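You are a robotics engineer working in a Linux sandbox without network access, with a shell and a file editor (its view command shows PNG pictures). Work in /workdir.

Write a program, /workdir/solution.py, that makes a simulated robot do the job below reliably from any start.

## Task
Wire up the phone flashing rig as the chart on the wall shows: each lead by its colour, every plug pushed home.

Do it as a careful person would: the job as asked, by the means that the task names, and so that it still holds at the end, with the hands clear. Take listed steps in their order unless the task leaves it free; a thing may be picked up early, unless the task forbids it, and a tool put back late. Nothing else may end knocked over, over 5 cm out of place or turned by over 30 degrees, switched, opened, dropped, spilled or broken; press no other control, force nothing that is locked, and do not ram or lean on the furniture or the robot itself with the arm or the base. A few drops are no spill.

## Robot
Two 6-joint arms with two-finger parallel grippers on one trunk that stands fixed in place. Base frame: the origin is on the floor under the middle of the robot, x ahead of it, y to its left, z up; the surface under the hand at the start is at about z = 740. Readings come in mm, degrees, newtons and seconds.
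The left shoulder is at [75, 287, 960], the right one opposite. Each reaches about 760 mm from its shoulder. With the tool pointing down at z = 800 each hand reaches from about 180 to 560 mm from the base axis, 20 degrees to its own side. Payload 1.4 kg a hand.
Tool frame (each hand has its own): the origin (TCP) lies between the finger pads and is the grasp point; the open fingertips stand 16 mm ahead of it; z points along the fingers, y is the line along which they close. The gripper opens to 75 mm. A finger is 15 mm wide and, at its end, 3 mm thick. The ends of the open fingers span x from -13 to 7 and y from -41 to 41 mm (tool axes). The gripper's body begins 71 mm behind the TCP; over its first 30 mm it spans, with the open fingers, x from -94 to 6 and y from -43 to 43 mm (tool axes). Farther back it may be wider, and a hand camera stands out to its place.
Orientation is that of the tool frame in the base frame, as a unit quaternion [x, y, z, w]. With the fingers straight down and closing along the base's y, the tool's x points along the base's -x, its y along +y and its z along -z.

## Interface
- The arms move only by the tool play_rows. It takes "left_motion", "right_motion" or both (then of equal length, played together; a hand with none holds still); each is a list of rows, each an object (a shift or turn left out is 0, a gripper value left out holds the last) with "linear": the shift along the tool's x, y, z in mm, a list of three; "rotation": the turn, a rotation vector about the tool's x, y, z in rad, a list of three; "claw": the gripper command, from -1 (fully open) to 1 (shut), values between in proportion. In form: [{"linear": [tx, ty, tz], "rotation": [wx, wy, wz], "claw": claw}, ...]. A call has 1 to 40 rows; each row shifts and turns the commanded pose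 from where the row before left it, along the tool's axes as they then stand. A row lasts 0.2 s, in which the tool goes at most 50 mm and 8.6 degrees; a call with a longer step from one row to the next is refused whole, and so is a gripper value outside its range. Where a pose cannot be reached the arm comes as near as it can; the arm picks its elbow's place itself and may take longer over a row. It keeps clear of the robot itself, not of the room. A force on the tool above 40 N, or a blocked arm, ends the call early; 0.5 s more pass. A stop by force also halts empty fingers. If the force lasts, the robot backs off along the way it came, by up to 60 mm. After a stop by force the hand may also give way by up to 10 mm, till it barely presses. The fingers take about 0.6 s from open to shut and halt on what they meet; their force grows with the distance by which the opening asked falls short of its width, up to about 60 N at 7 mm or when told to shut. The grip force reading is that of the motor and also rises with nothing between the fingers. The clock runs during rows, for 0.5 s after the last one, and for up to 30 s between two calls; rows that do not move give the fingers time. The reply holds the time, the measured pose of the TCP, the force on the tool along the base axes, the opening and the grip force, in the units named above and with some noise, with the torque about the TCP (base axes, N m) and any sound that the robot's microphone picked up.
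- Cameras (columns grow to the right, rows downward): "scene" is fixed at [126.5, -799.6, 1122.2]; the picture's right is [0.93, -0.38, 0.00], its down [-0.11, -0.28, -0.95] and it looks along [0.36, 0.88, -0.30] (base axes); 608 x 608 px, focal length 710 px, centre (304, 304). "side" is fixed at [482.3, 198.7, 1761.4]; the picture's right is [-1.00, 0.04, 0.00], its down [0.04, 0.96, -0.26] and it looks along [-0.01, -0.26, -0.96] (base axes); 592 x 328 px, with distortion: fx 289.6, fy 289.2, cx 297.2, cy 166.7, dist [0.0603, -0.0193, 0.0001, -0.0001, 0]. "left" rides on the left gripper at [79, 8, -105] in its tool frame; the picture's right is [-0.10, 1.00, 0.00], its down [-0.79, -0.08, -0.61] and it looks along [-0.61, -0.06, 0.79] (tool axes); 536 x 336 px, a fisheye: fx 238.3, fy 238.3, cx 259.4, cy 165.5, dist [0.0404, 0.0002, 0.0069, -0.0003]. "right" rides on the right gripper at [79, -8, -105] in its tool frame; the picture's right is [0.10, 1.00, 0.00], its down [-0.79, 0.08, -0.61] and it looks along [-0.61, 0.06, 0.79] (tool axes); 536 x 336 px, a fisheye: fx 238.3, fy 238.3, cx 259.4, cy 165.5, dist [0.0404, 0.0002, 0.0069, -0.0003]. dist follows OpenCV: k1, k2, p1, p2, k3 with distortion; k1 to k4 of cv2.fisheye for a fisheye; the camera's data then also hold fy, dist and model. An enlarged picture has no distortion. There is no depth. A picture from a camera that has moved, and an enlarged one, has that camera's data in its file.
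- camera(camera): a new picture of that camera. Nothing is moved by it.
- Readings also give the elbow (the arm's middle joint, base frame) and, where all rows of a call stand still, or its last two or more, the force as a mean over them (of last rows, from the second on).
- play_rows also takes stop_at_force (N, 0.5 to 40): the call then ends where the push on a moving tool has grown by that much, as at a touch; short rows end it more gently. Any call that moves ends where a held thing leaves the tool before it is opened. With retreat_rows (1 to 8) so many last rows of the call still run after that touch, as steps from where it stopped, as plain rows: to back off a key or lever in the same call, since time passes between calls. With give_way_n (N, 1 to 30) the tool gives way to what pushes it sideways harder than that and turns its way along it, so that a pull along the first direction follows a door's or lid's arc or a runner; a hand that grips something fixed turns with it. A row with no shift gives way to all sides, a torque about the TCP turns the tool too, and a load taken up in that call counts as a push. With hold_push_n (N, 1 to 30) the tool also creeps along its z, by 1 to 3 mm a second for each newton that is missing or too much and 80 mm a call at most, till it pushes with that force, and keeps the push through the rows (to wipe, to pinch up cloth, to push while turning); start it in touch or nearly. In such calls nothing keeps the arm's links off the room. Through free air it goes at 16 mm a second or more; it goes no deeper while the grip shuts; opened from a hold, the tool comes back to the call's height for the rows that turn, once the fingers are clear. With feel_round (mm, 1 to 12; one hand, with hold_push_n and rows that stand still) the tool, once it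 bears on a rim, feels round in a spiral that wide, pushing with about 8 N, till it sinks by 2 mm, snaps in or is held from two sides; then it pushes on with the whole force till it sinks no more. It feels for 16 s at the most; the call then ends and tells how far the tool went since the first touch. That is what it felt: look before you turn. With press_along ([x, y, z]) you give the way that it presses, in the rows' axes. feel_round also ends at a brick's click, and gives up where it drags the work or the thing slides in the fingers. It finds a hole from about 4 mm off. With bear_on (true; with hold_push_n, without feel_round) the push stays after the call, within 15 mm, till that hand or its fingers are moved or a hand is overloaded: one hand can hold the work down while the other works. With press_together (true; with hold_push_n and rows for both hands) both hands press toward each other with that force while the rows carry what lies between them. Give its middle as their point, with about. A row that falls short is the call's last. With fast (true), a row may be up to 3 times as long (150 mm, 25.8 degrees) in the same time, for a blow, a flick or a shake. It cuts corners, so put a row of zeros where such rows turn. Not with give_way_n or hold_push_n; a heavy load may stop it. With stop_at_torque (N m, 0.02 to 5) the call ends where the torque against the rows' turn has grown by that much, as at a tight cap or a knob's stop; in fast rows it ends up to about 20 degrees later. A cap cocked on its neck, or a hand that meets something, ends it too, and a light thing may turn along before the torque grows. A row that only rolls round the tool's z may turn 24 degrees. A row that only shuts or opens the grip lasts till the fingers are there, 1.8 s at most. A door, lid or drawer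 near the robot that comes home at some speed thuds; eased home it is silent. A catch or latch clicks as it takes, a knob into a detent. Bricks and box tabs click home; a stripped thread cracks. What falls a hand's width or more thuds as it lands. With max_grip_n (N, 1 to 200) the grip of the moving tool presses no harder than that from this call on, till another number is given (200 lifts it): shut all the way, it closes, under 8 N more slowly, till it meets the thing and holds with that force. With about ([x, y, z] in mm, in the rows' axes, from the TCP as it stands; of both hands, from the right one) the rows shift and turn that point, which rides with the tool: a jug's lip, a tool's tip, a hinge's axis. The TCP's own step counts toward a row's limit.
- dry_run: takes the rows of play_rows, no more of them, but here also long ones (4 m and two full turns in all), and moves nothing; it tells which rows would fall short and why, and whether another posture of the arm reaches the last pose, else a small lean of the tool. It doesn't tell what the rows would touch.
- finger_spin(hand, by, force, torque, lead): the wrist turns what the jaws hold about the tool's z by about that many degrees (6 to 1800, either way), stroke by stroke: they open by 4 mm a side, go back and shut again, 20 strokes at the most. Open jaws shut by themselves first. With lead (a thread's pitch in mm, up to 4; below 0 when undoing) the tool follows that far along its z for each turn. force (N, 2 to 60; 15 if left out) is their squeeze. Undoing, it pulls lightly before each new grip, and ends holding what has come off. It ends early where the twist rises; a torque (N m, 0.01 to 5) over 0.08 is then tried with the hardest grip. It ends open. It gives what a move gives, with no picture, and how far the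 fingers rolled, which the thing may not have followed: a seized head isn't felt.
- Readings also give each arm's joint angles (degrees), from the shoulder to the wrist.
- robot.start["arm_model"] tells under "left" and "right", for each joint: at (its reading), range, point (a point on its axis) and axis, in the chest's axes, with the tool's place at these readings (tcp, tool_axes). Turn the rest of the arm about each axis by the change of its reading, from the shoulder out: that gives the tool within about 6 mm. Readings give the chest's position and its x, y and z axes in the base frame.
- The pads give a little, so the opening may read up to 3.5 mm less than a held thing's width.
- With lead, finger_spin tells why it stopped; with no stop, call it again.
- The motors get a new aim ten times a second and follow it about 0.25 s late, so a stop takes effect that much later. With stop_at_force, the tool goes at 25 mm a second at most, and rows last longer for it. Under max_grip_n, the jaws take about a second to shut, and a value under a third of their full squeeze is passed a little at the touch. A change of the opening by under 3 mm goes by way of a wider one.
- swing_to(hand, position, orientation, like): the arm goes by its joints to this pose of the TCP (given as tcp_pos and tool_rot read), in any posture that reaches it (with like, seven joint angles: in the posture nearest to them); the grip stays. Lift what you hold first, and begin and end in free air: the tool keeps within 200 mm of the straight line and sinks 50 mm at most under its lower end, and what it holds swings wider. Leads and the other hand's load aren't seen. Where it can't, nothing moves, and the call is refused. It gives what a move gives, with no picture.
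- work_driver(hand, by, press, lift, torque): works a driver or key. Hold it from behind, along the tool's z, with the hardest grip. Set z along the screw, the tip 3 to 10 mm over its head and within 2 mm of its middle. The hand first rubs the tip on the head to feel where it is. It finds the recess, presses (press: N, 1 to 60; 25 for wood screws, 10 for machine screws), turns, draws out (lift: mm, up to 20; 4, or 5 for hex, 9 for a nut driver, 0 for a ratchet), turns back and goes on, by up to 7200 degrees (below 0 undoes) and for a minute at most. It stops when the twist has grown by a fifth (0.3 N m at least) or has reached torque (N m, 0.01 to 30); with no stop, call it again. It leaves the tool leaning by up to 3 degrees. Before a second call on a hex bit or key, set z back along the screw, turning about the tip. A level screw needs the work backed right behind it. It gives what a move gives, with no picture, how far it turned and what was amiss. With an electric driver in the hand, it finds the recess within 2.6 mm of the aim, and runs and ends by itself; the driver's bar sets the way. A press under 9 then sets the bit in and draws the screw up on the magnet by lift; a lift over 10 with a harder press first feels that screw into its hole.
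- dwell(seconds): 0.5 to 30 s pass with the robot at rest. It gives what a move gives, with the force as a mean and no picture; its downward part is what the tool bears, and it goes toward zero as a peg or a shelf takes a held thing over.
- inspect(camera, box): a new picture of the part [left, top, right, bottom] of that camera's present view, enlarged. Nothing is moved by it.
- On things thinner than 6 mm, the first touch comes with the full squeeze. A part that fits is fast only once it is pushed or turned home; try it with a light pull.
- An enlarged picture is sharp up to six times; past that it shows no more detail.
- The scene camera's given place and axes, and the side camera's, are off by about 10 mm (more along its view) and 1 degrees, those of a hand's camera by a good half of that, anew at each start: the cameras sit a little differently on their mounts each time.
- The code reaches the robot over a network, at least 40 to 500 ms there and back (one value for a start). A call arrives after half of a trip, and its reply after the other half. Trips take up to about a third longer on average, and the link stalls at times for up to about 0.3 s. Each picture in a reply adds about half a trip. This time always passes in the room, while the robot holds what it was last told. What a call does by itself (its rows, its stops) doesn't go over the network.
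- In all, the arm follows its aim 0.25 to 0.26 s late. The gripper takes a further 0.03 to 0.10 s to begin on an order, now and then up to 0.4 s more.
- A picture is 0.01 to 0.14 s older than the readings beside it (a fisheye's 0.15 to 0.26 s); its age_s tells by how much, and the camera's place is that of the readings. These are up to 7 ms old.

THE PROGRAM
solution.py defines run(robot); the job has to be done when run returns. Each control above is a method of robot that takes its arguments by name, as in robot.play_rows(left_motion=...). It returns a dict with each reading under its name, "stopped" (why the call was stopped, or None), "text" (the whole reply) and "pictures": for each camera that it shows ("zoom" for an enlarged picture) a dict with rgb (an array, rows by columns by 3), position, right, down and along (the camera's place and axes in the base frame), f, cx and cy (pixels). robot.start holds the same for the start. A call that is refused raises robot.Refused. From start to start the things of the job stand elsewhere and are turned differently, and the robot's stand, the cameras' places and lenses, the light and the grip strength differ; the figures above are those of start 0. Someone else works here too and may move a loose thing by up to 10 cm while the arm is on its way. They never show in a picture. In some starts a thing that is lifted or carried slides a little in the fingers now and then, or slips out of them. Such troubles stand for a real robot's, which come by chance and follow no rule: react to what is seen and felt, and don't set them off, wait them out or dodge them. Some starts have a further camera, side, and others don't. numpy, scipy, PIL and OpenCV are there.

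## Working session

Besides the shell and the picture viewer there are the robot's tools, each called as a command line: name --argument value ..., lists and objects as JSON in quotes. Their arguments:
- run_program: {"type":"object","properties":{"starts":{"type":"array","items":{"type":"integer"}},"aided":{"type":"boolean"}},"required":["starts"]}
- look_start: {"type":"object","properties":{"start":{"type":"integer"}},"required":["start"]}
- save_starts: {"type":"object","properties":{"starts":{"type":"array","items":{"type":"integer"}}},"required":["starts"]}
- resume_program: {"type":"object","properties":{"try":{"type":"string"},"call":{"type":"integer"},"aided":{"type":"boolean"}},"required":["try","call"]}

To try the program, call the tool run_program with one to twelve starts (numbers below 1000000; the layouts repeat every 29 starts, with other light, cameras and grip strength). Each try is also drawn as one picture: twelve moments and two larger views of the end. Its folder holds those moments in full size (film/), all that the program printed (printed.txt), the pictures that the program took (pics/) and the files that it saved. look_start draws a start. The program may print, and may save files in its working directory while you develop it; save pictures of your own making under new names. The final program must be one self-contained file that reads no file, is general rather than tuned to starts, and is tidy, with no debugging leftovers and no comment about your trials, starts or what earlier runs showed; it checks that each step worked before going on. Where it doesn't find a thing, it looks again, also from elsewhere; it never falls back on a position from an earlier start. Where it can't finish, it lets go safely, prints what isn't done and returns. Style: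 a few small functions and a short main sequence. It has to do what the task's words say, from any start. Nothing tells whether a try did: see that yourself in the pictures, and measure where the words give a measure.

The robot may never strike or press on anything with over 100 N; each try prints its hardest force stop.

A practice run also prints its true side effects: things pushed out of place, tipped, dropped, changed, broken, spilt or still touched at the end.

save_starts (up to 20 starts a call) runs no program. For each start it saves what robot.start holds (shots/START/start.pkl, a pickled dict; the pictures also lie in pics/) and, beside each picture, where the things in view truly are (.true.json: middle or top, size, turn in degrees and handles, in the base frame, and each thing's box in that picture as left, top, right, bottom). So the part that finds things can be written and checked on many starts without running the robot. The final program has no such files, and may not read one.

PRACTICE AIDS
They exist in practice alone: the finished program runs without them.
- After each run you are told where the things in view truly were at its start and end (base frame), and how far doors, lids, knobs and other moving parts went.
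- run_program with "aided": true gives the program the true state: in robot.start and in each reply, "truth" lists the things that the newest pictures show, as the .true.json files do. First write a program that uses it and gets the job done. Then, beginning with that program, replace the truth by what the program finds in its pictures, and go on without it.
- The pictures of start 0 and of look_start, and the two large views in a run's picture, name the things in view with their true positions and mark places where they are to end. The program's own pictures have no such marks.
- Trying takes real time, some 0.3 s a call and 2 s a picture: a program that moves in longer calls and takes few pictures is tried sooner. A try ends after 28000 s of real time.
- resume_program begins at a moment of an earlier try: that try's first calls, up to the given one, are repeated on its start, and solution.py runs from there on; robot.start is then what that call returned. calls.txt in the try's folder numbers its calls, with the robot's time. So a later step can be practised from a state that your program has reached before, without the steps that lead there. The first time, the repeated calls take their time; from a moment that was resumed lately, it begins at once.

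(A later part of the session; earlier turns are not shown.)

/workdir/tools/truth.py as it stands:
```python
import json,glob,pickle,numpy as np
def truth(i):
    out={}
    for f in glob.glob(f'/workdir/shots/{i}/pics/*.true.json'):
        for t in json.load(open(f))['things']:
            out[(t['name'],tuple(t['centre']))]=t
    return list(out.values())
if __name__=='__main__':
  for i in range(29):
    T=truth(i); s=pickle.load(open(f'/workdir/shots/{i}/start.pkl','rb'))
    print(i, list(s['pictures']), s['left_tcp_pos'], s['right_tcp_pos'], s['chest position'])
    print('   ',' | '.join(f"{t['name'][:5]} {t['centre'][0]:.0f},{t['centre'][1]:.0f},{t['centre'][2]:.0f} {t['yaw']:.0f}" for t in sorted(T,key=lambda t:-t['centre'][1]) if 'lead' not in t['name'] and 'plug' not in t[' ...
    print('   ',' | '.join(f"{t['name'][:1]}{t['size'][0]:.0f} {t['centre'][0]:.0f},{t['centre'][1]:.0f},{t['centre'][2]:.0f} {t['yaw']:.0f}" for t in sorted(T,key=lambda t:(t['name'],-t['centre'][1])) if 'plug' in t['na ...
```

```bash
cd /workdir && cat src/c_face.py src/d_calib.py src/e_plug.py
```

```text
# ---------------------------------------------------------------- seeing the boxes
# A box's frame lies at the foot of its front panel, in the middle: x into the box, y to the left, z up.
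PANEL_MIDDLE = np.array([0, 0, 55])


def panel_grid(scale, side=0, rim=0):
    """The points of a panel's picture at so many px a mm, with margins in mm."""
    y, z = np.meshgrid(70 + side - (np.arange(round((140 + 2 * side) * scale)) + 0.5) / scale,
                       110 + rim - (np.arange(round((92 + 2 * rim) * scale)) + 0.5) / scale)
    return np.dstack([0 * y, y, z])


def detail(grey, scale):
    grey = grey.astype(np.float32)
    return cv2.GaussianBlur(grey, (0, 0), max(0.6, 0.25 * scale)) - cv2.GaussianBlur(grey, (0, 0), 2.5 * scale)


def seen_print(picture, place, grid, scale):
    return detail(np.log(picture.sample(apply(place, grid))[..., :2].mean(2) + 25), scale)


def known_print(name, scale):
    ink = np.float32([0, 1, 0.6])[PANELS[name]] * BOXES[name].ink
    return detail(cv2.resize(ink, None, fx=scale / 2, fy=scale / 2,
                             interpolation=cv2.INTER_AREA if scale < 2 else cv2.INTER_LINEAR), scale)


def search_panel(picture, name, guess, side, rim, variants):
    """Slide a panel's print over the picture, on planes near the guess; gives the best match and its pose."""
    rows, columns = np.nonzero(PANELS[name])
    top, left = rows.min() // 2, columns.min() // 2
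    template = known_print(name, 1)[top:rows.max() // 2 + 1, left:columns.max() // 2 + 1]
    grid, best = panel_grid(1, side, rim), (0, guess)
    sight = apply(guess, PANEL_MIDDLE) - picture.pose[:3, 3]
    for farther, roll, yaw in variants:
        place = shifted(guess, sight * farther / sight[0]) @ pose(PANEL_MIDDLE, (roll, 0, yaw)) @ pose(-PANEL_MIDDLE)
        scores = cv2.matchTemplate(seen_print(picture, place, grid, 1), template, cv2.TM_CCOEFF_NORMED)
        _, score, _, (column, row) = cv2.minMaxLoc(scores[top:top + 2 * rim + 1, left:left + 2 * side + 1])
        if score > best[0]:
            best = score, place @ pose((0, side - column, rim - row))
    return best


def patch_corners(name, template):
    """Where the print has 12 mm squares with edges both ways."""
    strength = cv2.cornerMinEigenVal(template, 40)
    trim = cv2.dilate(np.uint8(PANELS[name] == 2), np.ones((25, 25), np.uint8))
    return [(row - 24, column - 24) for row in range(24, 345, 16) for column in range(24, 537, 24)
            if strength[row, column] > 0.08 * strength.max() and not trim[row // 2, column // 2]]


def match_patches(picture, place, template, corners, reach):
    """Points of the print, and the pixels at which the picture shows them."""
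    seen, pairs = seen_print(picture, place, panel_grid(4, reach, reach), 4), []
    for row, column in corners:
        scores = cv2.matchTemplate(seen[row:row + 48 + 8 * reach, column:column + 48 + 8 * reach],
                                   template[row:row + 48, column:column + 48], cv2.TM_CCOEFF_NORMED)
        _, score, _, (x, y) = cv2.minMaxLoc(scores)
        if score > 0.7 and 0 < min(x, y) and max(x, y) < 8 * reach:
            fine = [(a - c) / (2 * (a - 2 * b + c) - 1e-9) for a, b, c in (scores[y, x - 1:x + 2], scores[y - 1:y + 2, x])]
            point = np.array([0, 64 - column / 4, 104 - row / 4])
            pairs.append((point, point + (0, reach - (x + fine[0]) / 4, reach - (y + fine[1]) / 4)))
    points, found = np.reshape(pairs, (-1, 2, 3)).transpose(1, 0, 2)
    return points, picture.project(apply(place, found))


def fit_panel(picture, name, guess, doubt, reaches=(4, 2, 1)):
    """The box's pose from its print, or None. The guess's turn is trusted to within doubt degrees."""
    template, place = known_print(name, 4), guess
    corners = patch_corners(name, template)
    px_per_mm = picture.data['f'] / np.linalg.norm(guess[:3, 3] - picture.pose[:3, 3])
    for reach in reaches:
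        points, pixels = match_patches(picture, place, template, corners, reach)
        if len(points) < 8:
            return None

        def misses(six):
            return (picture.project(apply(guess @ nudge(six), points)) - pixels).ravel() / (0.15 * px_per_mm)
        six, left = settle(misses, twist(inverse(guess) @ place), [100] * 3 + [doubt] * 3)
        place = guess @ nudge(six)
    good = np.hypot(*left.reshape(-1, 2).T) < 2
    picture.note = (int(good.sum()), len(points), len(corners))
    return place if good.sum() >= max(8, 0.6 * len(points)) and np.ptp(points[good, 1]) > 20 else None


def find_panel(picture, name, guess, spread):
    """A rough pose of a box that stands within about spread mm of the guess, or None."""
    depths = [x for x in range(-72, 73, 12) if abs(x) <= spread]
    score, place = search_panel(picture, name, guess, spread + 10, 45, product(depths, (-4, 0, 4), (-12, 0, 12)))
    for size in (1, 0.5):
        steps = [(-size * step, 0, size * step) for step in (7, 2, 6)]
        score, place = search_panel(picture, name, place, 10, 10, product(*steps))
    picture.score = score
    return place if score > 0.45 else None


def panel_outline(name, place, margin):
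    half, top = BOXES[name].width / 2 + margin, BOXES[name].height + margin
    return apply(place, [(0, y, z) for y in (-half, half) for z in (15 - margin, top)])


# ---------------------------------------------------------------- calibration
FINGERTIPS = np.array([[3.5, -41.4, 16.0], [3.5, 41.4, 16.0]])
Sighting = namedtuple('Sighting', 'hand joints slack name box')


def rest(hand):
    hand.travel(aimed((370, 400 * hand.sign, 960), 20 * hand.sign, 50))


def see_fingertips(hand):
    """Where the open fingertips show in the hand's camera, against two stretches of wall: x/z and y/z of each."""
    greys = []
    for yaw, tilt in ((15, 60), (30, 70)):
        hand.move(aimed((380, 400 * hand.sign, 980), yaw * hand.sign, tilt))
        picture = hand.picture(hand.enlarge((160, 70, 360, 270)))
        log('tips', hand, picture)
        greys.append(cv2.GaussianBlur(picture.rgb.max(2), (0, 0), 1))
    grey = np.max(greys, axis=0)
    _, labels, stats, _ = cv2.connectedComponentsWithStats(np.uint8(grey < 0.55 * np.percentile(grey, 70)))
    fingers = np.isin(labels, [i for i in np.unique(labels[-1]) if i and stats[i, cv2.CC_STAT_AREA] > 3000])
    tops = np.where(fingers.any(0), fingers.argmax(0), len(grey))
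    tips = []
    for columns in np.array_split(np.arange(len(tops)), 2):
        top = tops[columns].min()
        tips.append((columns[tops[columns] <= top + 2].mean(), top))
    return (np.array(tips) - (picture.data['cx'], picture.data['cy'])) / picture.data['f']


def sight_box(hand, name, guess, spread):
    """Look closely at a box's panel; gives its pose, or None."""
    picture = hand.zoom(panel_outline(name, guess, spread / 2 + 10))
    rough = find_panel(picture, name, guess, spread)
    place = None if rough is None else fit_panel(picture, name, rough, 15)
    log('sight', hand, picture, name, place)
    return place


def view_of(box, yaw=0, tilt=50, lean=0):
    """A pose from which the panel shows just below the fingertips."""
    return box @ aimed(PANEL_MIDDLE, yaw, tilt, lean) @ pose((-9, 0, -120))


def level(place):
    return upright(place[0, 3], place[1, 3], heading(place))


def calibrate(hands, sightings, boxes):
    """Fit the joints' offsets, the cameras' mounts and the boxes' places to all that was seen."""
    names, middle = sorted({s.name for s in sightings}), pose(PANEL_MIDDLE)

    def misses(values):
        places = {name: upright(*three) for name, three in zip(names, values[24:].reshape(-1, 3))}
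        parts = []
        for hand, own in zip(hands, values[:24].reshape(2, 12)):
            mount = hand.nominal_mount @ nudge(own)
            tips = apply(inverse(mount), FINGERTIPS)
            parts.append((tips[:, :2] / tips[:, 2:] - hand.tips).ravel() / 0.002)
            for s in (s for s in sightings if s.hand is hand):
                seen = hand.forward(s.joints + own[6:])[0] @ s.slack @ mount @ s.box
                parts.append(twist(inverse(places[s.name] @ middle) @ seen @ middle) / (2.5, 3, 2, 0.5, 0.7, 0.5))
        return np.concatenate(parts)
    start = [(*twist(inverse(hand.nominal_mount) @ hand.mount), *hand.offsets) for hand in hands]
    start += [(*boxes[name][:2, 3], heading(boxes[name])) for name in names]
    doubts = [9, 9, 9, 0.8, 0.8, 0.8, 1, 1.2, 1.2, 5, 3, 3] * 2 + [1e4] * 3 * len(names)
    values, left = settle(misses, np.concatenate(start), doubts, 4)
    for hand, own in zip(hands, values[:24].reshape(2, 12)):
        hand.mount, hand.offsets = hand.nominal_mount @ nudge(own), own[6:]
    boxes.update({name: upright(*three) for name, three in zip(names, values[24:].reshape(-1, 3))})


def search_boxes(hand, names):
    """Rough poses of these boxes, from wide pictures."""
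    found = {}
    for y in (130, 30, 230):
        hand.move(aimed((380, y * hand.sign, 900), 0, 50))
        picture = hand.look()
        for name in set(names) - set(found):
            place = find_panel(picture, name, upright(500, 255 - 170 * list(BOXES).index(name), 0), 180)
            if place is not None:
                found[name] = level(place)
        if len(found) == len(names):
            return found
    raise Trouble(f'the {" and the ".join(set(names) - set(found))} could not be found')


def survey(hands):
    """Find the four boxes, and calibrate both arms on them."""
    views = ((1, 0, 50, 0, 0), (0, 0, 50, 0, 0), (0, 30, 45, 15, 0), (0, -25, 38, -15, 0), (0, 0, 45, 0, 90),
             (1, -30, 55, 10, 0), (1, 25, 45, -15, 0), (2, -15, 45, 0, 0), (1, -10, 35, 0, 70))
    boxes, sightings = {}, []
    for hand in hands:
        hand.tips = see_fingertips(hand)
    calibrate(hands, sightings, boxes)
    for hand in hands:
        names = list(BOXES)[::hand.sign][:3]
        boxes.update(search_boxes(hand, [name for name in names if name not in boxes]))
        for index, yaw, tilt, lean, back in views:
            name = names[index]
            hand.move(view_of(boxes[name], yaw * hand.sign, tilt, lean * hand.sign) @ pose((0, 0, -back)))
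            place = sight_box(hand, name, boxes[name], 36)
            if place is not None:
                slack = inverse(hand.forward(hand.joints())[0]) @ hand.read_pose()
                sightings.append(Sighting(hand, hand.joints(), slack, name, inverse(hand.pose() @ hand.mount) @ place))
                calibrate(hands, sightings, boxes)
        rest(hand)
    return boxes


# ---------------------------------------------------------------- seeing the plugs
# A plug's frame lies in the middle of its body's front: x along the metal tip, y across its width, z up.
Kind = namedtuple('Kind', 'width height length tip')
BARREL, USB_A, USB_C, LEAD = Kind(11, 11, 28, 10), Kind(17, 10, 27, 10), Kind(14, 9, 27, 7), Kind(4.5, 4.5, 0, 0)
OCTAGON = np.array([(np.cos(angle), np.sin(angle)) for angle in np.linspace(0, 2 * np.pi, 9)])
COLOURS = {'red', 'orange', 'white', 'green'}


def strength(rgb, colour):
    """How strongly each pixel shows a lead's colour."""
    r, g, b = np.moveaxis(rgb.astype(np.float32), -1, 0)
    amber = np.minimum(r - g, g - b)
    return {'red': r - 2 * g + b, 'orange': 1.2 * amber + np.minimum(0.8 * r, 4 * amber), 'white': np.minimum(r, b),
            'green': 2 * (g - np.maximum(r, b))}[colour].clip(0)


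def disc(size):
    return cv2.getStructuringElement(cv2.MORPH_ELLIPSE, (size, size))


def block(near, far, half, low, high):
    return np.array(list(product((near, far), (-half, half), (low, high))), float)


class Plan:
    """The table as a picture shows it, seen from above at 1 px a mm, with a map for each lead's colour."""
    LEVEL = TABLE + 5

    def __init__(self, picture, solids, middle, half):
        self.corner, self.eye = np.subtract(middle[:2], half), picture.pose[:3, 3]
        x, y = np.meshgrid(*(low + np.arange(2.0 * size) for low, size in zip(self.corner, half)))
        points = np.dstack([x, y, np.full_like(x, self.LEVEL)])
        rgb, clear = picture.sample(points), np.ones(picture.rgb.shape[:2], np.uint8)
        for place, corners in solids:
            inside = apply(place, np.linspace(corners[:, None], corners[None], 5).reshape(-1, 3))
            inside = inside[apply(inverse(picture.pose), inside)[:, 2] > 20]
            if len(inside):
                cv2.fillConvexPoly(clear, cv2.convexHull(np.int32(picture.project(inside))), 0)
        self.seen = (cv2.remap(clear, np.float32(picture.project(points)), None, cv2.INTER_NEAREST) > 0) & (rgb.max(2) > 45)
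        wood = np.where(self.seen[..., None], rgb, np.median(rgb[self.seen], axis=0) if self.seen.any() else 0)
        wood = cv2.medianBlur(np.uint8(wood), 45)
        self.maps = {colour: self.seen * np.float32(np.clip(
            2.5 * (strength(rgb, colour) - strength(wood, colour)) / (wood[..., 0] + 10.0) - 0.25, 0, 1)) for colour in COLOURS}
        self.rgb = rgb

    def plugs(self, colour, kind):
        """Rough poses of the plugs of that colour and about that shape."""
        bridged = cv2.morphologyEx(self.maps[colour], cv2.MORPH_CLOSE, disc(17))
        shade, found = np.pad(np.where(cv2.dilate(self.others(colour), disc(5)) > 0.4, bridged, self.maps[colour]), 50), []
        thick = cv2.morphologyEx(shade, cv2.MORPH_OPEN, disc(9))
        _, _, stats, middles = cv2.connectedComponentsWithStats(np.uint8(thick > 0.35))
        for column, row in np.int32(middles[1:][stats[1:, cv2.CC_STAT_AREA] > 70]):
            window, middle = shade[row - 48:row + 49, column - 48:column + 49], self.corner + (column - 50, row - 50)
            slant = (middle - self.eye[:2]) / (self.eye[2] - self.LEVEL)
            scores = np.array([cv2.matchTemplate(window, stencil(kind, yaw, slant), cv2.TM_CCORR) for yaw in range(0, 360, 6)])
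            turn, y, x = np.unravel_index(scores.argmax(), scores.shape)
            plug = upright(*middle + (x - 12, y - 12), 6 * turn, TABLE + kind.height / 2) @ pose((kind.length / 2, 0, 0))
            if scores.max() > (0.5 if self.shows(plug) else 0.62) and all(distance(plug, other) > 15 for other in found):
                found.append(plug)
        return found

    def others(self, colour):
        return np.max([self.maps[other] for other in COLOURS - {colour}], axis=0)

    def read(self, shade, points):
        return cv2.remap(np.float32(shade), np.float32(points[None, :, :2] - self.corner), None, cv2.INTER_LINEAR)[0]

    def shows(self, plug):
        return self.read(self.seen, around(plug, 25)).all()

    def clutter(self, colours, place, near, far, half, height=0):
        """The area in mm2 that leads of these colours, at this height, cover of a strip along a place's x."""
        points = apply(place, list(product(np.arange(near, far), np.arange(-half, half), [0])))
        points += (points - self.eye) * height / (self.eye[2] - self.LEVEL - height)
        return sum(np.sum(self.read(self.maps[colour], points) > 0.5) for colour in colours)

    def follow(self, colour, place, steps):
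        """Poses along a lead, every 10 mm backward from this one, as far as it shows."""
        for _ in range(steps):
            turns = [place @ pose(turn=(0, 0, turn)) for turn in range(-24, 25, 4)]
            scores = [self.read(self.maps[colour], apply(turn, [(-x, y, 0) for x in range(4, 18) for y in (-1, 0, 1)])).mean()
                      for turn in turns]
            if max(scores) < 0.4:
                return
            place = turns[np.argmax(scores)] @ pose((-10, 0, 0))
            yield place


def stencil(kind, yaw, slant):
    """Weights that answer to a plug's body with its lead behind it and none of its colour beside or before it."""
    def shadow(corners):
        points, mask = apply(upright(0, 0, yaw, 0) @ pose((kind.length / 2, 0, 0)), corners), np.zeros((73, 73), np.uint8)
        cv2.fillConvexPoly(mask, cv2.convexHull(np.int32(16 * (points[:, :2] + points[:, 2:] * slant + 36))), 1, shift=4)
        return mask
    body, lead = shadow(body_corners(kind)), shadow(block(-kind.length - 16, -kind.length, 1.5, 0, 0))
    core, spine = cv2.erode(body, np.ones((3, 3))), shadow(block(-60, 0, 2.5, 0, 0))
    ring = cv2.dilate(body, np.ones((11, 11))) > cv2.dilate(body, np.ones((3, 3))) + cv2.dilate(spine, np.ones((5, 5)))
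    parts = ((0.1, core), (0.6, core > spine), (0.3, lead > body), (-0.6, ring), (-0.3, shadow(block(8, 18, 4, 0, 0)) > body))
    return np.float32(sum(weight * part / max(part.sum(), 1) for weight, part in parts))


def around(plug, margin):
    return apply(plug, block(-14 - margin, margin - 14, margin, -6, 6))


def section(kind):
    """The closed outline of a body's cross-section, the top first."""
    half, top = kind.width / 2, kind.height / 2
    roof = np.array([(half, top - 0.7), (half - 0.7, top), (0.7 - half, top), (-half, top - 0.7)])
    return 5.75 * OCTAGON if kind == BARREL else np.r_[roof, -roof, roof[:1]]


def body_corners(kind):
    return np.array([(x, y, z) for x in (-0.3, 0.3 - kind.length) for y, z in section(kind)[1:]])


def match_outline(picture, colour, kind, place, reach):
    """Points on the rim of the plug's body, the outward ways from them, and the pixels where its colour ends."""
    corners = body_corners(kind)
    pixels = picture.project(apply(place, corners))
    px_per_mm = picture.data['f'] / np.linalg.norm(place[:3, 3] - picture.pose[:3, 3])
    hull, points, normals = cv2.convexHull(np.float32(pixels), returnPoints=False).ravel(), [], []
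    for a, b in zip(hull, np.roll(hull, -1)):
        (dx, dy), length = pixels[b] - pixels[a], np.linalg.norm(pixels[b] - pixels[a])
        for part in np.arange(0.7, length / px_per_mm - 0.6, 0.7) * px_per_mm / length:
            points.append(corners[a] + part * (corners[b] - corners[a]))
            normals.append((dy / length, -dx / length))
    points, normals = np.array(points), np.array(normals)
    steps = np.arange(-reach - 0.3, reach + 0.3, 0.05) * px_per_mm
    lines = picture.project(apply(place, points))[:, None] + steps[:, None] * normals[:, None]
    shade = cv2.GaussianBlur(strength(picture.rgb, colour), (0, 0), 1)
    profiles = cv2.remap(shade, np.float32(lines), None, cv2.INTER_LINEAR, borderMode=cv2.BORDER_REPLICATE)
    drops = cv2.blur(profiles[:, :-12] - profiles[:, 12:], (3, 1))
    sharp = drops.max(1) > 0.3 * np.percentile(drops.max(1), 75) + 4
    ends = lines[np.arange(len(lines)), drops.argmax(1) + 6]
    picture.debug = ends[sharp]
    return points[sharp], normals[sharp], ends[sharp], px_per_mm, len(points)


def fit_plug(pictures, colour, kind, guess, doubts, reaches=(4, 2, 1, 1), slack=0.6):
    """The plug's pose from its outline, and the share of the outline that fits. The doubts are those of the guess.
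    Shade and gloss may widen or narrow each outline a little, and each picture may be off by its slack."""
    middle, values = pose((-kind.length / 2, 0, 0)), np.zeros(6 + 4 * len(pictures))

    def placed(values):
        return guess @ middle @ nudge(values) @ inverse(middle)

    def misses(values):
        return np.concatenate([
            (((picture.project(apply(placed(values), points)) - ends) / px_per_mm + own[:2] + own[2:] * normals) * normals).sum(1)
            for picture, (points, normals, ends, px_per_mm, _), own in zip(pictures, matches, values[6:].reshape(-1, 4))]) / 0.25
    for reach in reaches:
        matches = [match_outline(picture, colour, kind, placed(values), reach) for picture in pictures]
        if any(len(points) < 10 for points, *_ in matches):
            return guess, 0
        values, left = settle(misses, values, np.r_[doubts, [slack, slack, slack / 2, slack / 2] * len(pictures)] / 4, 5)
    return placed(values), np.sum(np.abs(left) < 2) / sum(count for *_, count in matches)


def plug_edges(kind):
    """Short pieces of the edges that show from behind a held plug: its rear face, its front's top, its sleeve's end."""
    pieces = []
    for x, rim in ((0.5 - kind.length, section(kind)), (-0.5, section(kind)[1:4]), (-kind.length - 11, 2.8 * OCTAGON)):
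        for a, b in zip(rim, rim[1:]):
            ends = np.linspace((x, *a), (x, *b), round(np.linalg.norm(b - a) / 3.5) + 1)
            pieces += [np.linspace(c, d, 6)[1:-1] for c, d in zip(ends, ends[1:])]
    return np.array(pieces)


def fit_held(pictures, kind, guess):
    """The pose of the plug between the fingers, where it may sit higher or lower and pitched, and how well that fits.
    The pictures show it against different backgrounds; only edges that are in all of them count."""
    images = [cv2.GaussianBlur(np.log(np.float32(picture.rgb) + 20), (0, 0), 1) for picture in pictures]
    pieces, rear = plug_edges(kind), pose((-kind.length, 0, 0))

    def fitness(place):
        pixels = pictures[0].project(apply(place, pieces))
        along = pixels[:, -1:] - pixels[:, :1]
        across = 3 * along[..., ::-1] * (1, -1) / np.linalg.norm(along, axis=2, keepdims=True)
        sides = np.array([[cv2.remap(image, np.float32(pixels + side * across), None, cv2.INTER_LINEAR) for image in images]
                          for side in (-1, 1)])
        return np.tanh(np.linalg.norm(np.mean(sides[0] - sides[1], axis=2), axis=2).min(0) / 0.25).mean()
    best = np.zeros(3)
    for steps in (((-0.5, 0.5), np.arange(-7, 7.1, 0.4), np.arange(-15, 15.1, 1.5)), np.outer((0.3, 0.15, 0.5), np.arange(-2, 3))):
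        tries = best + list(product(*steps))
        places = [guess @ rear @ pose((0, y, z), (0, pitch, 0)) @ inverse(rear) for y, z, pitch in tries]
        scores = np.array([fitness(place) for place in places]) - 0.006 * np.abs(tries[:, 2])
        best = tries[scores.argmax()]
    return places[scores.argmax()], scores.max()
```

```bash
cd /workdir && cat tools/story.py tools/where.py tools/sec.py tools/pick.py tools/lib.py; python3 tools/story.py 022; python3 tools/where.py 022
```

```text
import sys,glob,re
for d in sorted(glob.glob(f'/workdir/runs/{sys.argv[1]}_*'),key=lambda d:int(d.split('start')[-1])):
    out=[]; chk=None
    for l in open(d+'/notes.txt'):
        l=re.sub(r'\[(cp)?\d+( \w+)?\] ','',l)
        if '===== check' in l:
            if not chk: out.append('| check@'+l.split(' t=')[1].split('.')[0])
            chk=l.split(' t=')[0].split()[-1]
        elif l.startswith('seat'):
            if float(l.split()[-1])>.6 or float(l.split()[-3])<.6: out.append(f'{chk}:{l.split()[-1]}/{l.split()[-3]}')
        elif '=====' in l: chk=None; out.append('| '+l.split(' t=')[0].split()[-1]+'@'+l.split(' t=')[1].split('.')[0])
        elif l.startswith('TROUBLE'): out.append('!'+l[8:].strip().replace('the ','').replace('fingers did not shut on plug as they should','gap')[:28])
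        elif l.startswith('relay'): out.append('relay'+('B' if float(l.split()[2])>5 else 'L'))
        elif l.startswith('no relay'): out.append('norelay')
        elif l.startswith('felt'): out.append('s' if 'snap' in l else 'SANK' if 'sank' in l else 'F')
        elif l.startswith('press') and 'True' in l: out.append('s'+l.split()[1])
        elif l.startswith('tow'): out.append('t')
        elif l.startswith('reseat'): out.append('reseat')
        elif l.startswith('refound'): out.append('refound')
        elif l.startswith('HEARD') and 'snap' not in l: out.append(l.split(None,2)[2].strip().upper())
        elif l.startswith('STOP') and 'limit' in l: out.append('40N')
    print('##',d.split('start')[-1],' '.join(out),'=>',open(d+'/printed.txt').read().strip().replace('All four leads are plugged in as the chart shows.','OK')[:150])
import sys,glob,re; sys.path.insert(0,'/workdir/tools')
from lib import *
for f in sorted(glob.glob(f'/workdir/runs/{sys.argv[1]}_*'),key=lambda f:int(f.split('start')[1])):
    n=int(f.split('start')[1]); m=true_box(n,'meter')
    if m is None: continue
    out=[];done=set()
    for s in open(f+'/notes.txt').read().split('=====')[1:]:
        lab=s.split()[1]
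        if lab in done or s.split()[0]=='check': continue
        done.add(lab)
        k=re.search(r'\[\s*([-\d.]+)\s+([-\d.]+)\s+[-\d.]+\s+[-\d.]+\s+[-\d.]+\s+([-\d.]+)\s*\]\nway (.*) clutter (\d+)',s)
        if not k: out.append(f'{lab[:3]} ?'.ljust(25)); continue
        x,y,h=map(float,k.groups()[:3])
        out.append(f"{lab[:3]} {m[0,3]-x:3.0f},{y-m[1,3]:4.0f},{h:4.0f} {k[4][2] if k[4][0]=='(' else '-'} c{k[5]}".ljust(25))
    print(f'{n:6d} m{m[0,3]:.0f},{m[1,3]:.0f}',''.join(out))
import sys,glob,re
# sec.py RUN label [nth,nth]
f=[r for r in sorted(glob.glob('/workdir/runs/*')) if r.endswith(sys.argv[1].replace('_','_start'))][-1]
S=[s for s in open(f+'/notes.txt').read().split('=====')[1:] if sys.argv[2] in s.split('\n')[0]]
pick=[int(x) for x in sys.argv[3].split(',')] if len(sys.argv)>3 else range(len(S))
for i in pick: print('##',sys.argv[1],'\n'.join(re.sub(r' +',' ',l).replace(', ',',').replace('[ ','[')[:200] for l in S[i].splitlines() if not l.startswith('bear')))
import sys; sys.path.insert(0,'/workdir/tools')
from lib import *
ims=[]
for spec in sys.argv[3:]:
    run,idx=spec.split(':'); L=load(run)
    for i in map(int,idx.split(',')):
        e=L['log'][i]; im=np.clip(255*(e['data']['rgb']/255.)**.7,0,255).astype(np.uint8)[::-1,::-1,::-1].copy()
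        cv2.putText(im,f"{run[4:]}/{i} {e['tag']}",(5,30),0,1,(255,255,0),2); ims.append(im)
tile(ims,'/workdir/view/p.png',int(sys.argv[1]),int(sys.argv[2]))
import glob,pickle,sys,json
sys.path.insert(0,'/workdir/tools')
exec(''.join(open(p).read() for p in sorted(glob.glob('/workdir/src/[a-y]_*.py'))).replace('@ATLAS@',open('/workdir/src/atlas.txt').read()))
from tile import tile
from truth import truth
np.set_printoptions(precision=1,suppress=True,linewidth=200)
NAMES={'current meter':'meter','bench supply':'supply','phone cradle':'cradle','flashing unit':'flasher'}
def true_box(start,name):
    t=[t for t in truth(start%29) if NAMES.get(t['name'])==name]
    return upright(*t[0]['centre'][:2],t[0]['yaw']+90)@pose((-BOXES[name].depth/2,0,0)) if t else None

def load(run):
    run=[r for r in sorted(glob.glob('/workdir/runs/*')) if r.endswith(run) or r.endswith(run.replace('_','_start'))][-1]
    L=pickle.load(open(f'{run}/log.pkl','rb'))
    for e in L['log']:
        if e['data']['rgb'].ndim<3: e['data']['rgb']=cv2.imdecode(e['data']['rgb'],1)[...,::-1].copy()
    return L
## 0 | OUT@159 s | IN@224 s | DC@288 s | BATTERY@372 s | POWER@448 s | DATA@518 s | PHONE@589 norelay s | USB@665 relayL s | check@761 PHONE:2.19/0.89 reseat PHONE:1.05/0.89 USB:0.69/0.9 => OK
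## 2 | OUT@154 s | IN@214 s | DC@273 s | BATTERY@335 s | POWER@398 s | DATA@464 s | PHONE@524 relayL relayL relayL 40N !its plug lies out of reach | PHONE@648 relayL relayL 40N relayL !its plug lies out of reach | PHONE@753 relayL relayL s | USB@883 s | check@944 BATTERY:1.14/0.91 reseat BATTERY:0.79/0.9 OUT:0.72/0.84 => OK
## 5 | OUT@153 s | IN@223 F F !plug would not go in | IN@365 s | DC@418 s | BATTERY@487 s | POWER@556 s | DATA@619 relayL !left hand was stopped: stopp | DATA@677 relayL relayL relayL !its plug lies out of reach | DATA@806 relayL !left hand was stopped: stopp | PHONE@843 relayL s | USB@948 norelay SANK s20 | check@1034 BATTERY:2.25/0.88 reseat OUT:1.09/0.89 reseat OUT:0.7/0.88 | DATA@1190 relayL !left hand was stopped: stopp | DATA@1231 relayL SANK s16 | check@1332 DATA:0.69/0.9 => Stopped: dev time limit
OK
## 7 | OUT@158 s | IN@213 s | DC@277 norelay s | BATTERY@357 s | POWER@432 norelay !its plug lies out of reach | POWER@458 norelay !its plug lies out of reach | POWER@475 norelay !its plug lies out of reach | DATA@491 relayL s | PHONE@611 s | USB@683 s | check@752 BATTERY:1.52/0.89 reseat DC:1.17/0.91 reseat IN:0.91/0.88 reseat | POWER@965 norelay !its plug lies out of reach | POWER@988 norelay !its plug lies out of reach | POWER@1003 norelay !its plug lies out of reach | check@1018 BATTERY:0.87/0.88 reseat BATTERY:0.86/0.89 | POWER@1157 norelay !its plug lies out of reach | POWER@1178 norelay !its plug lies out of reach | POWER@1193 norelay !its plug lies out of reach | check@1208 BATTERY:0.76/0.89 => Not done: white lead to flasher POWER.
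## 8 | OUT@152 s | IN@214 s | DC@265 s | BATTERY@328 s | POWER@385 s | DATA@449 s | PHONE@509 relayL relayL 40N s | USB@647 relayL 40N s | check@750 BATTERY:1.02/0.88 reseat BATTERY:0.71/0.89 => OK
## 10 | OUT@158 s | IN@216 s | DC@275 s | BATTERY@346 s | POWER@414 relayB s | DATA@531 relayL relayL s | PHONE@683 relayL norelay !its plug lies out of reach | PHONE@788 norelay s | USB@855 relayB relayL s | check@1006 => OK
## 11 | OUT@153 s | IN@213 s | DC@279 s | BATTERY@347 s | POWER@402 F s | DATA@510 s | PHONE@586 40N s | USB@647 s | check@715 BATTERY:0.79/0.89 => OK
## 13 | OUT@158 s | IN@216 s | DC@273 F F !plug would not go in | DC@416 s | BATTERY@486 s | POWER@577 s | DATA@644 relayL relayL 40N !left hand was stopped: stopp | DATA@735 relayL !left hand was stopped: stopp | DATA@771 relayL s | PHONE@877 norelay s | USB@956 s | check@1025 PHONE:1.71/0.9 reseat BATTERY:1.65/0.9 reseat DC:1.33/0.91 reseat OUT:0.76/0.84 => OK
## 14 | OUT@153 s | IN@204 s | DC@263 s | BATTERY@327 s | POWER@401 s | DATA@466 relayL relayL relayL !its plug lies out of reach | DATA@589 relayL 40N relayL relayL 40N !its plug lies out of reach | DATA@716 relayL !left hand was stopped: stopp | PHONE@755 norelay F s | USB@866 relayL s | check@976 USB:1.05/0.89 reseat | DATA@1110 relayL 40N relayL 40N relayL !its plug lies out of reach | DATA@1236 relayL 40N relayL 40N relayL !its plug lies out of reach | DATA@1362 relayL 40N => Stopped: dev time limit
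Not done: green lead to flasher DATA.
## 17 | OUT@166 s | IN@229 relayL relayL s | DC@385 s | BATTERY@467 s | POWER@544 s | DATA@615 relayB relayL !gap | DATA@779 !its plug was not found | DATA@897 !its plug was not found | PHONE@997 !its plug was not found | PHONE@1095 !its plug was not found | PHONE@1182 norelay !its plug lies out of reach | USB@1200 norelay s | check@1276 | DATA@1393 => Stopped: dev time limit
Not done: green lead to flasher DATA, green lead to cradle PHONE.
## 20 | OUT@156 s | IN@207 s | DC@265 s | BATTERY@344 s | POWER@413 s | DATA@482 relayL THUD !plug slipped | DATA@564 relayL relayL relayL 40N !its plug lies out of reach | DATA@711 relayL !left hand was stopped: stopp | PHONE@750 relayL 40N relayL !right hand was stopped: stop | PHONE@848 relayL !right hand was stopped: stop | PHONE@892 relayL !right hand was stopped: stop | USB@929 relayL !right hand was stopped: stop | USB@965 relayL 40N s | check@1056 BATTERY:0.71/0.88 | DATA@1148 relayL 40N s | PHONE@1259 relayL s | check@1353 => the left hand was stopped: stopped in row 2 (right hand): the held thing left the tool; the commanded pose is now the measured one
the left hand was s
## 26 | OUT@161 s | IN@222 s | DC@284 s | BATTERY@356 s | POWER@421 s | DATA@498 s | PHONE@573 norelay s | USB@676 relayL s | check@789 => OK
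     0 m500,182 OUT 178, 173,  90 l c0   IN 104,  89,  93 l c0    DC  68,-359, -77 l c23   BAT 175,-348, -89 l c0   POW 106,-539, -91 r c0   DAT 215,-449, -87 r c0   PHO 167,-245,  55 r c70  USB 117,-272,  29 r c42  
     2 m500,296 OUT 187, 115,  95 l c0   IN  80,  58,  90 l c48   DC  71,-378, -81 l c0    BAT 129,-415, -72 l c5   POW  88,-579, -90 r c0   DAT 178,-579, -88 r c0   PHO 254,-362,  69 r c25  USB 125,-196,  43 l c0   
     5 m501,157 OUT 158,  90,  86 r c0   IN 118, 116,  92 l c0    DC  67,-355, -76 l c36   BAT 145,-429, -85 l c0   POW 103,-570, -90 r c0   DAT 242,-510, -99 r c256 PHO 115,  45,  77 r c115 USB 115,-242,  32 r c88  
     7 m559,205 OUT 135,  92,  82 l c0   IN  48,  19,  86 l c0    DC 111,-402, -97 l c75   BAT  48,-392, -64 l c0   POW  29,-274, -93 - c0   DAT 231,-561, -97 r c27  PHO 179,-363,  61 r c0   USB  98, -92,  64 r c0   
     8 m500,261 OUT 126, -53,  92 l c0   IN  41, 170,  89 l c0    DC  50,-337, -84 l c0    BAT 137,-379, -64 l c0   POW  96,-477, -89 r c0   DAT 150,-520, -77 r c0   PHO 252,-364,  49 - c245 USB 158,-201,  59 r c6   
    10 m494,333 OUT 185,  96,  98 l c0   IN 108, 162,  89 l c0    DC  56,-349, -98 l c0    BAT 126,-417, -83 l c19  POW 122,-496, -92 - c0   DAT  68,-568, -97 r c31  PHO 263,-367,  72 r c117 USB 120,-211, 148 - c0   
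    11 m535,133 OUT  71,  40,  87 r c0   IN  35, 121,  91 l c2    DC  17,-372, -77 r c4    BAT 101,-458, -80 r c0   POW  55,-509, -78 r c0   DAT 206,-438, -97 r c0   PHO 224,-336,  54 r c0   USB 207,-217,  56 r c0   
    13 m509,355 OUT 124,  85,  78 l c0   IN  88,  73,  92 l c0    DC  72,-366, -80 l c0    BAT 228,-410, -93 l c0   POW  86,-525, -89 r c0   DAT 215,-507, -93 - c30  PHO 263,-370,  52 r c60  USB 139,-233,  33 l c0   
    14 m484,339 OUT 110,  40,  89 l c0   IN  46, 131,  89 l c5    DC  46,-380, -90 l c8    BAT 191,-469,-100 l c0   POW  51,-479, -77 r c0   DAT  70,-650, -80 r c83  PHO 169,-116,  94 r c40  USB 178,-163,  87 r c0   
    17 m497,250 OUT 105, 170,  81 l c0   IN  50,  28,  90 - c38   DC  52,-377, -72 l c0    BAT 192,-380, -78 l c0   POW  74,-591, -89 r c0   DAT 212,-529,-109 - c0   PHO ?                    USB 153, -47,  69 r c0   
    20 m495,201 OUT  88,  46,  78 l c0   IN  59, 153,  90 l c32   DC  50,-363, -89 l c0    BAT 175,-432, -84 l c0   POW  30,-559, -82 r c0   DAT 210,-480, -72 r c2   PHO 220, -72,  96 r c0   USB 119,-242,  31 r c6   
    26 m530,338 OUT 131, 128,  90 l c0   IN  59,  95,  92 l c0    DC  40,-365, -82 l c0    BAT 181,-416, -82 l c0   POW  65,-453, -84 r c78  DAT  61,-582, -84 r c0   PHO 208,-346,  52 r c18  USB 184,-196,  69 l c38  
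```

```bash
cd /workdir && python3 tools/sec.py 022_14 DATA 0,1,2; python3 tools/sec.py 022_20 DATA 0,1,2,3
```

```text
## 022_14  flasher DATA t=466.5 real=1548 cpu=123
[86 examine] examine right [(0.5,14),(0.8,17)] [414. -311.4 744. 1.2 -0.8 -80.3]
way ('right',(45,0,0,0)) clutter 83 over True
relay right 4.5 [-37. -0.7 -1.7 0. 0. 4. ] Grasp(tilt=45,skew=0,lean=0,flipped=0) to [414. -251.4 744. 0. 0. -55.3]
down [1.2 1.4 0.2 -0.5 0. 0.3] [-0.9,0.2,3.8]
[87 down] STOP 300 stopped in row 2 (right hand): the held thing left the tool; the commanded pose is now the measured one
gap 3.5 [0.0,0.8,0.0]
STOP 301 stopped in row 4 (right hand): the held thing left the tool; the commanded pose is now the measured one
[89 examine] examine right [(0.22,14),(0.8,17)] [415.1 -270.8 744.8 0.6 -1.9 -63.5]
way ('right',(45,0,0,0)) clutter 32 over True
relay left 4.5 [-57. -1.4 -2.6 0. 0. 4. ] Grasp(tilt=45,skew=0,lean=0,flipped=0) to [435.1 -250.8 744.8 0. 0. -63.5]
down [-10.1 0.8 -1.5 -0.1 -1.7 0. ] [-2.2,1.7,5.0]
[90 down] gap 3.2 [-1.0,1.6,5.9]
[92 examine] examine right [(0.48,14),(0.79,17)] [410.9 -263.4 744. 1.2 -0.6 -65.1]
way ('right',(45,0,0,0)) clutter 44 over True
relay left 4.5 [-76.9 -2.8 -1.8 0. 0. 8. ] Grasp(tilt=45,skew=0,lean=0,flipped=0) to [410.9 -223.4 744. 0. 0. -65.1]
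down [-10.8 -0.5 -0.6 -0.1 -1.8 -0.2] [-1.8,2.4,5.6]
[93 down] gap 2.0 [-1.6,3.2,5.3]
TROUBLE its plug lies out of reach
## 022_14  flasher DATA t=589.1 real=1814 cpu=134
[95 examine] examine right [(0.49,14),(0.79,17)] [416.2 -268. 744.4 1.8 0.2 -57.3]
way ('right',(45,0,0,0)) clutter 28 over True
relay left 4.5 [-37. -0.7 -2.1 0. 0. 4. ] Grasp(tilt=45,skew=0,lean=0,flipped=0) to [416.2 -228. 744.4 0. 0. -57.3]
down [-12.8 -1.3 0.9 -0.1 -2.4 -0.1] [-6.2,9.4,6.8]
[96 down] gap 1.9 [-1.6,1.4,5.5]
STOP 385 stopped in row 2 (left hand): the force on the tool passed its limit at 40 N (the readings are from after the 
[98 examine] examine right [(0.48,14),(0.79,17)] [403.3 -248.6 744.1 1.3 -0.6 -58.1]
way ('right',(45,0,0,0)) clutter 32 over True
relay left 4.5 [-57. -1.4 -1.8 0. 0. 4. ] Grasp(tilt=45,skew=0,lean=0,flipped=0) to [383.3 -228.6 744.1 0. 0. -58.1]
down [-10.9 -0.5 0.1 0.1 -1.9 -0.1] [-1.5,4.4,6.2]
[99 down] gap 2.3 [-1.7,3.5,5.6]
[101 examine] examine right [(0.48,14),(0.79,17)] [404.9 -247.3 744.1 1.2 -0.5 -57.2]
way ('right',(45,0,0,0)) clutter 26 over True
relay left 4.5 [-76.9 -2.8 -1.8 0. 0. 4. ] Grasp(tilt=45,skew=0,lean=0,flipped=0) to [384.9 -227.3 744.1 0. 0. -57.2]
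down [-11.9 -0.1 0.5 -0. -2.1 -0.1] [-0.9,-1.0,5.0]
[102 down] gap 1.4 [-3.0,3.8,6.4]
STOP 437 stopped in row 2 (left hand): the force on the tool passed its limit at 40 N (the readings are from after the 
TROUBLE its plug lies out of reach
## 022_14  flasher DATA t=716.2 real=2070 cpu=143
[104 examine] examine right [(0.43,14),(0.8,17)] [406.5 -248.5 744.4 1.8 0.2 -52.6]
way ('right',(45,0,0,0)) clutter 12 over False
relay left 4.5 [-47. 0. -2.2 0. 0. 0. ] Grasp(tilt=45,skew=0,lean=0,flipped=0) to [386.5 -228.5 744.4 0. 0. -52.6]
down [-6.2 0.2 -1.7 -0.1 -1. -0.1] [-0.6,0.9,3.7]
[105 down] STOP 463 stopped in row 3 (left hand): the held thing left the tool; the commanded pose is now the measured one
gap 3.4 [-0.8,1.6,0.0]
STOP 464 stopped in row 4 (left hand): the held thing left the tool; the commanded pose is now the measured one
STOP 465 stopped in row 2 (left hand): the held thing left the tool; the commanded pose is now the measured one
TROUBLE the left hand was stopped: stopped in row 2 (left hand): the held thing left the tool; the commanded pose is now the measured one
## 022_20  flasher DATA t=482.4 real=1574 cpu=123
[86 examine] examine right [(0.5,14),(0.77,17)] [285.2 -279.8 744.1 0.8 -0.4 -72.3]
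way ('right',(45,0,0,0)) clutter 2 over True
relay left 4.5 [-37. -0.7 -1.8 0. 0. 4. ] Grasp(tilt=45,skew=0,lean=0,flipped=0) to [305.2 -259.8 744.1 0. 0. -72.3]
down [-4.4 -0. -0.9 0.1 -0.4 0.1] [-1.7,4.6,5.8]
[87 down] gap 3.2 [-2.7,3.2,5.5]
[89 examine] examine right [(0.5,14),(0.8,17)] [303.6 -258.2 743.9 0.8 -0.4 -71.4]
way ('right',(45,10,0,0)) clutter 0 over False
[90 high] [91 low] found [1.2 -2.3 1.1] guess [301.2 -259. 745.8] fit [301.1 -257.8 745.9 -0.7 0.3 -71.5] 0.84
down [1.2 0.5 0.4 -0.2 -0.1 -0.3] [-1.8,1.5,5.7]
[92 down] gap 15.9 [0.2,-0.4,3.7]
lifted [-190.2 93.1 23.2 -0.7 0.1 -63.8] [-1.2,-2.9,0.5] [0.05,0.0,0.02] 15.9
[93 lifted] HEARD 333 thud
way [-167.7 38.5 99. -0.5 0.2 -63.9] [-0.3,0.4,-0.4] [-0.03,-0.03,-0.02] 0.0
trouble in insert the plug slipped 0.0 [-0.3,0.4,-0.4]
[94 trouble] TROUBLE the plug slipped
STOP 335 stopped in row 1 (right hand): the held thing left the tool; the commanded pose is now the measured one
## 022_20  flasher DATA t=564.7 real=1736 cpu=133
[96 examine] examine right [(0.87,14),(0.81,17)] [322.3 -344.3 745.4 -1.8 1. -78.9]
[98 examine] examine right [(0.5,14),(0.79,17)] [321.5 -344.5 744.3 0.8 -0.3 -79. ]
way ('right',(45,0,0,0)) clutter 125 over True
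relay left 4.5 [-57. -0.7 -2. 0. 0. 4. ] Grasp(tilt=45,skew=0,lean=0,flipped=0) to [361.5 -344.5 744.3 0. 0. -79. ]
down [-4.5 0.5 -1.8 0. -0.5 0.1] [-1.1,2.9,4.1]
[99 down] STOP 361 stopped in row 3 (left hand): the held thing left the tool; the commanded pose is now the measured one
gap 3.7 [-0.5,-0.1,1.0]
[101 examine] examine right [(0.49,14),(0.8,17)] [355.6 -345.7 744.1 0.6 -0. -84.3]
way ('right',(45,0,0,0)) clutter 82 over True
relay left 4.5 [-86.1 -8.3 -1.8 0. 0. 16. ] Grasp(tilt=45,skew=0,lean=0,flipped=0) to [395.6 -345.7 744.1 0. 0. -84.3]
down [-3.8 0.1 -1.7 -0. -0.6 -0.2] [-2.6,4.6,5.0]
[102 down] STOP 387 stopped in row 2 (left hand): the held thing left the tool; the commanded pose is now the measured one
gap 3.6 [-0.9,2.1,0.7]
[104 examine] examine right [(0.47,14),(0.72,17)] [400.5 -345.4 744.5 0.4 0.3 -78.3]
way ('right',(45,0,0,0)) clutter 64 over True
relay left 4.5 [-115.8 -12.5 -2.2 0. 0. 8. ] Grasp(tilt=45,skew=0,lean=0,flipped=0) to [360.5 -385.4 744.5 0. 0. -78.3]
down [-3.8 1.4 -0.9 0.1 -0.7 -0. ] [-1.4,1.4,2.9]
[105 down] gap 3.6 [-1.7,1.6,4.7]
STOP 417 stopped in row 2 (left hand): the force on the tool passed its limit at 40 N (the readings are from after the 
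TROUBLE its plug lies out of reach
## 022_20  flasher DATA t=711.5 real=2030 cpu=150
[107 examine] examine right [(0.32,14),(0.85,17)] [409.5 -354.4 744.4 0.7 0.3 -40.3]
way ('right',(45,0,0,0)) clutter 0 over True
relay left 4.5 [-96.7 3.5 -2.1 0. 0. -12. ] Grasp(tilt=45,skew=0,lean=0,flipped=0) to [389.5 -334.4 744.4 0. 0. -40.3]
down [-5.6 -1.1 -0.4 0.3 -0.6 0. ] [-1.4,4.0,3.0]
[108 down] STOP 442 stopped in row 2 (left hand): the held thing left the tool; the commanded pose is now the measured one
gap 3.6 [-2.1,5.5,0.0]
STOP 443 stopped in row 2 (left hand): the held thing left the tool; the commanded pose is now the measured one
STOP 444 stopped in row 6 (left hand): the held thing left the tool; the commanded pose is now the measured one
TROUBLE the left hand was stopped: stopped in row 6 (left hand): the held thing left the tool; the commanded pose is now the measured one
## 022_20  flasher DATA t=1148.3 real=3010 cpu=202
[179 examine] examine right [(0.49,14),(0.8,17)] [394. -355.1 744.4 0.8 -0.4 -64.9]
way ('right',(45,0,0,0)) clutter 157 over True
relay left 4.5 [-76.9 -2.8 -2.2 0. 0. 8. ] Grasp(tilt=45,skew=0,lean=0,flipped=0) to [394. -315.1 744.4 0. 0. -64.9]
down [-4.8 -0.7 -1.4 0.1 -0.7 0. ] [-1.2,3.5,3.0]
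[180 down] STOP 746 stopped in row 2 (left hand): the held thing left the tool; the commanded pose is now the measured one
gap 3.3 [-1.6,1.7,0.1]
STOP 750 stopped in row 2 (left hand): the force on the tool passed its limit at 40 N (the readings are from after the 
[182 examine] examine right [(0.5,14),(0.8,17)] [394. -315.4 744.2 0.6 -0.6 -60.1]
way ('right',(45,0,0,0)) clutter 0 over False
[183 high] [184 low] found [1.8 -0.2 0.8] guess [393.8 -315.5 746.2] fit [392.7 -314.9 745.9 0.4 1.4 -59.9] 0.87
down [0.7 -1.5 0.8 0.3 -0.1 -0.1] [-2.1,-0.4,4.5]
[185 down] gap 15.9 [-0.7,-0.6,1.7]
lifted [-104.7 28.4 20. -0.7 0.6 -62.6] [0.4,-0.2,-0.9] [0.01,-0.05,-0.04] 15.9
[186 lifted] way [-139.1 -18. 106.1 -0.6 0.4 -62.5] [0.5,0.8,-1.3] [0.04,-0.04,-0.05] 15.9
way [-140.5 -84.4 328.2 0.1 0.4 -23. ] [0.2,1.5,-2.2] [-0.01,-0.02,-0.04] 15.9
way [-55.4 -0.8 105.6 -0. -2.3 0.2] [3.2,-1.3,-0.7] [-0.02,-0.03,0.02] 15.9
[187 above] panel [0.5 1.4 -0.8 -0.1 0.2 0.1] (151,164,185)
[189 held] [190 held] held [-0. 0.2 2.4 0. 0. 0. ] 0.88
panel [-1.3 -0.4 2.3 0. -0. 0.1] (82,91,185)
panel [-0.3 -0.3 -0.2 0.1 -0.2 -0.2] (91,93,185)
[cp797] near [-11.7 -0.6 1.4 -0.3 -2.8 0. ] [-1.5,0.5,0.5] [0.01,0.0,-0.01] 15.9
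felt [-0.5,0.7,0.1] snap it sank and bears again,or is held fro ['uch: [6.8,0.5,1.2]']
after [-1.2 0.1 0.6 0.3 -0.2 -0.1] [-0.5,0.7,0.1] [0.03,0.03,0.05] 15.9
```

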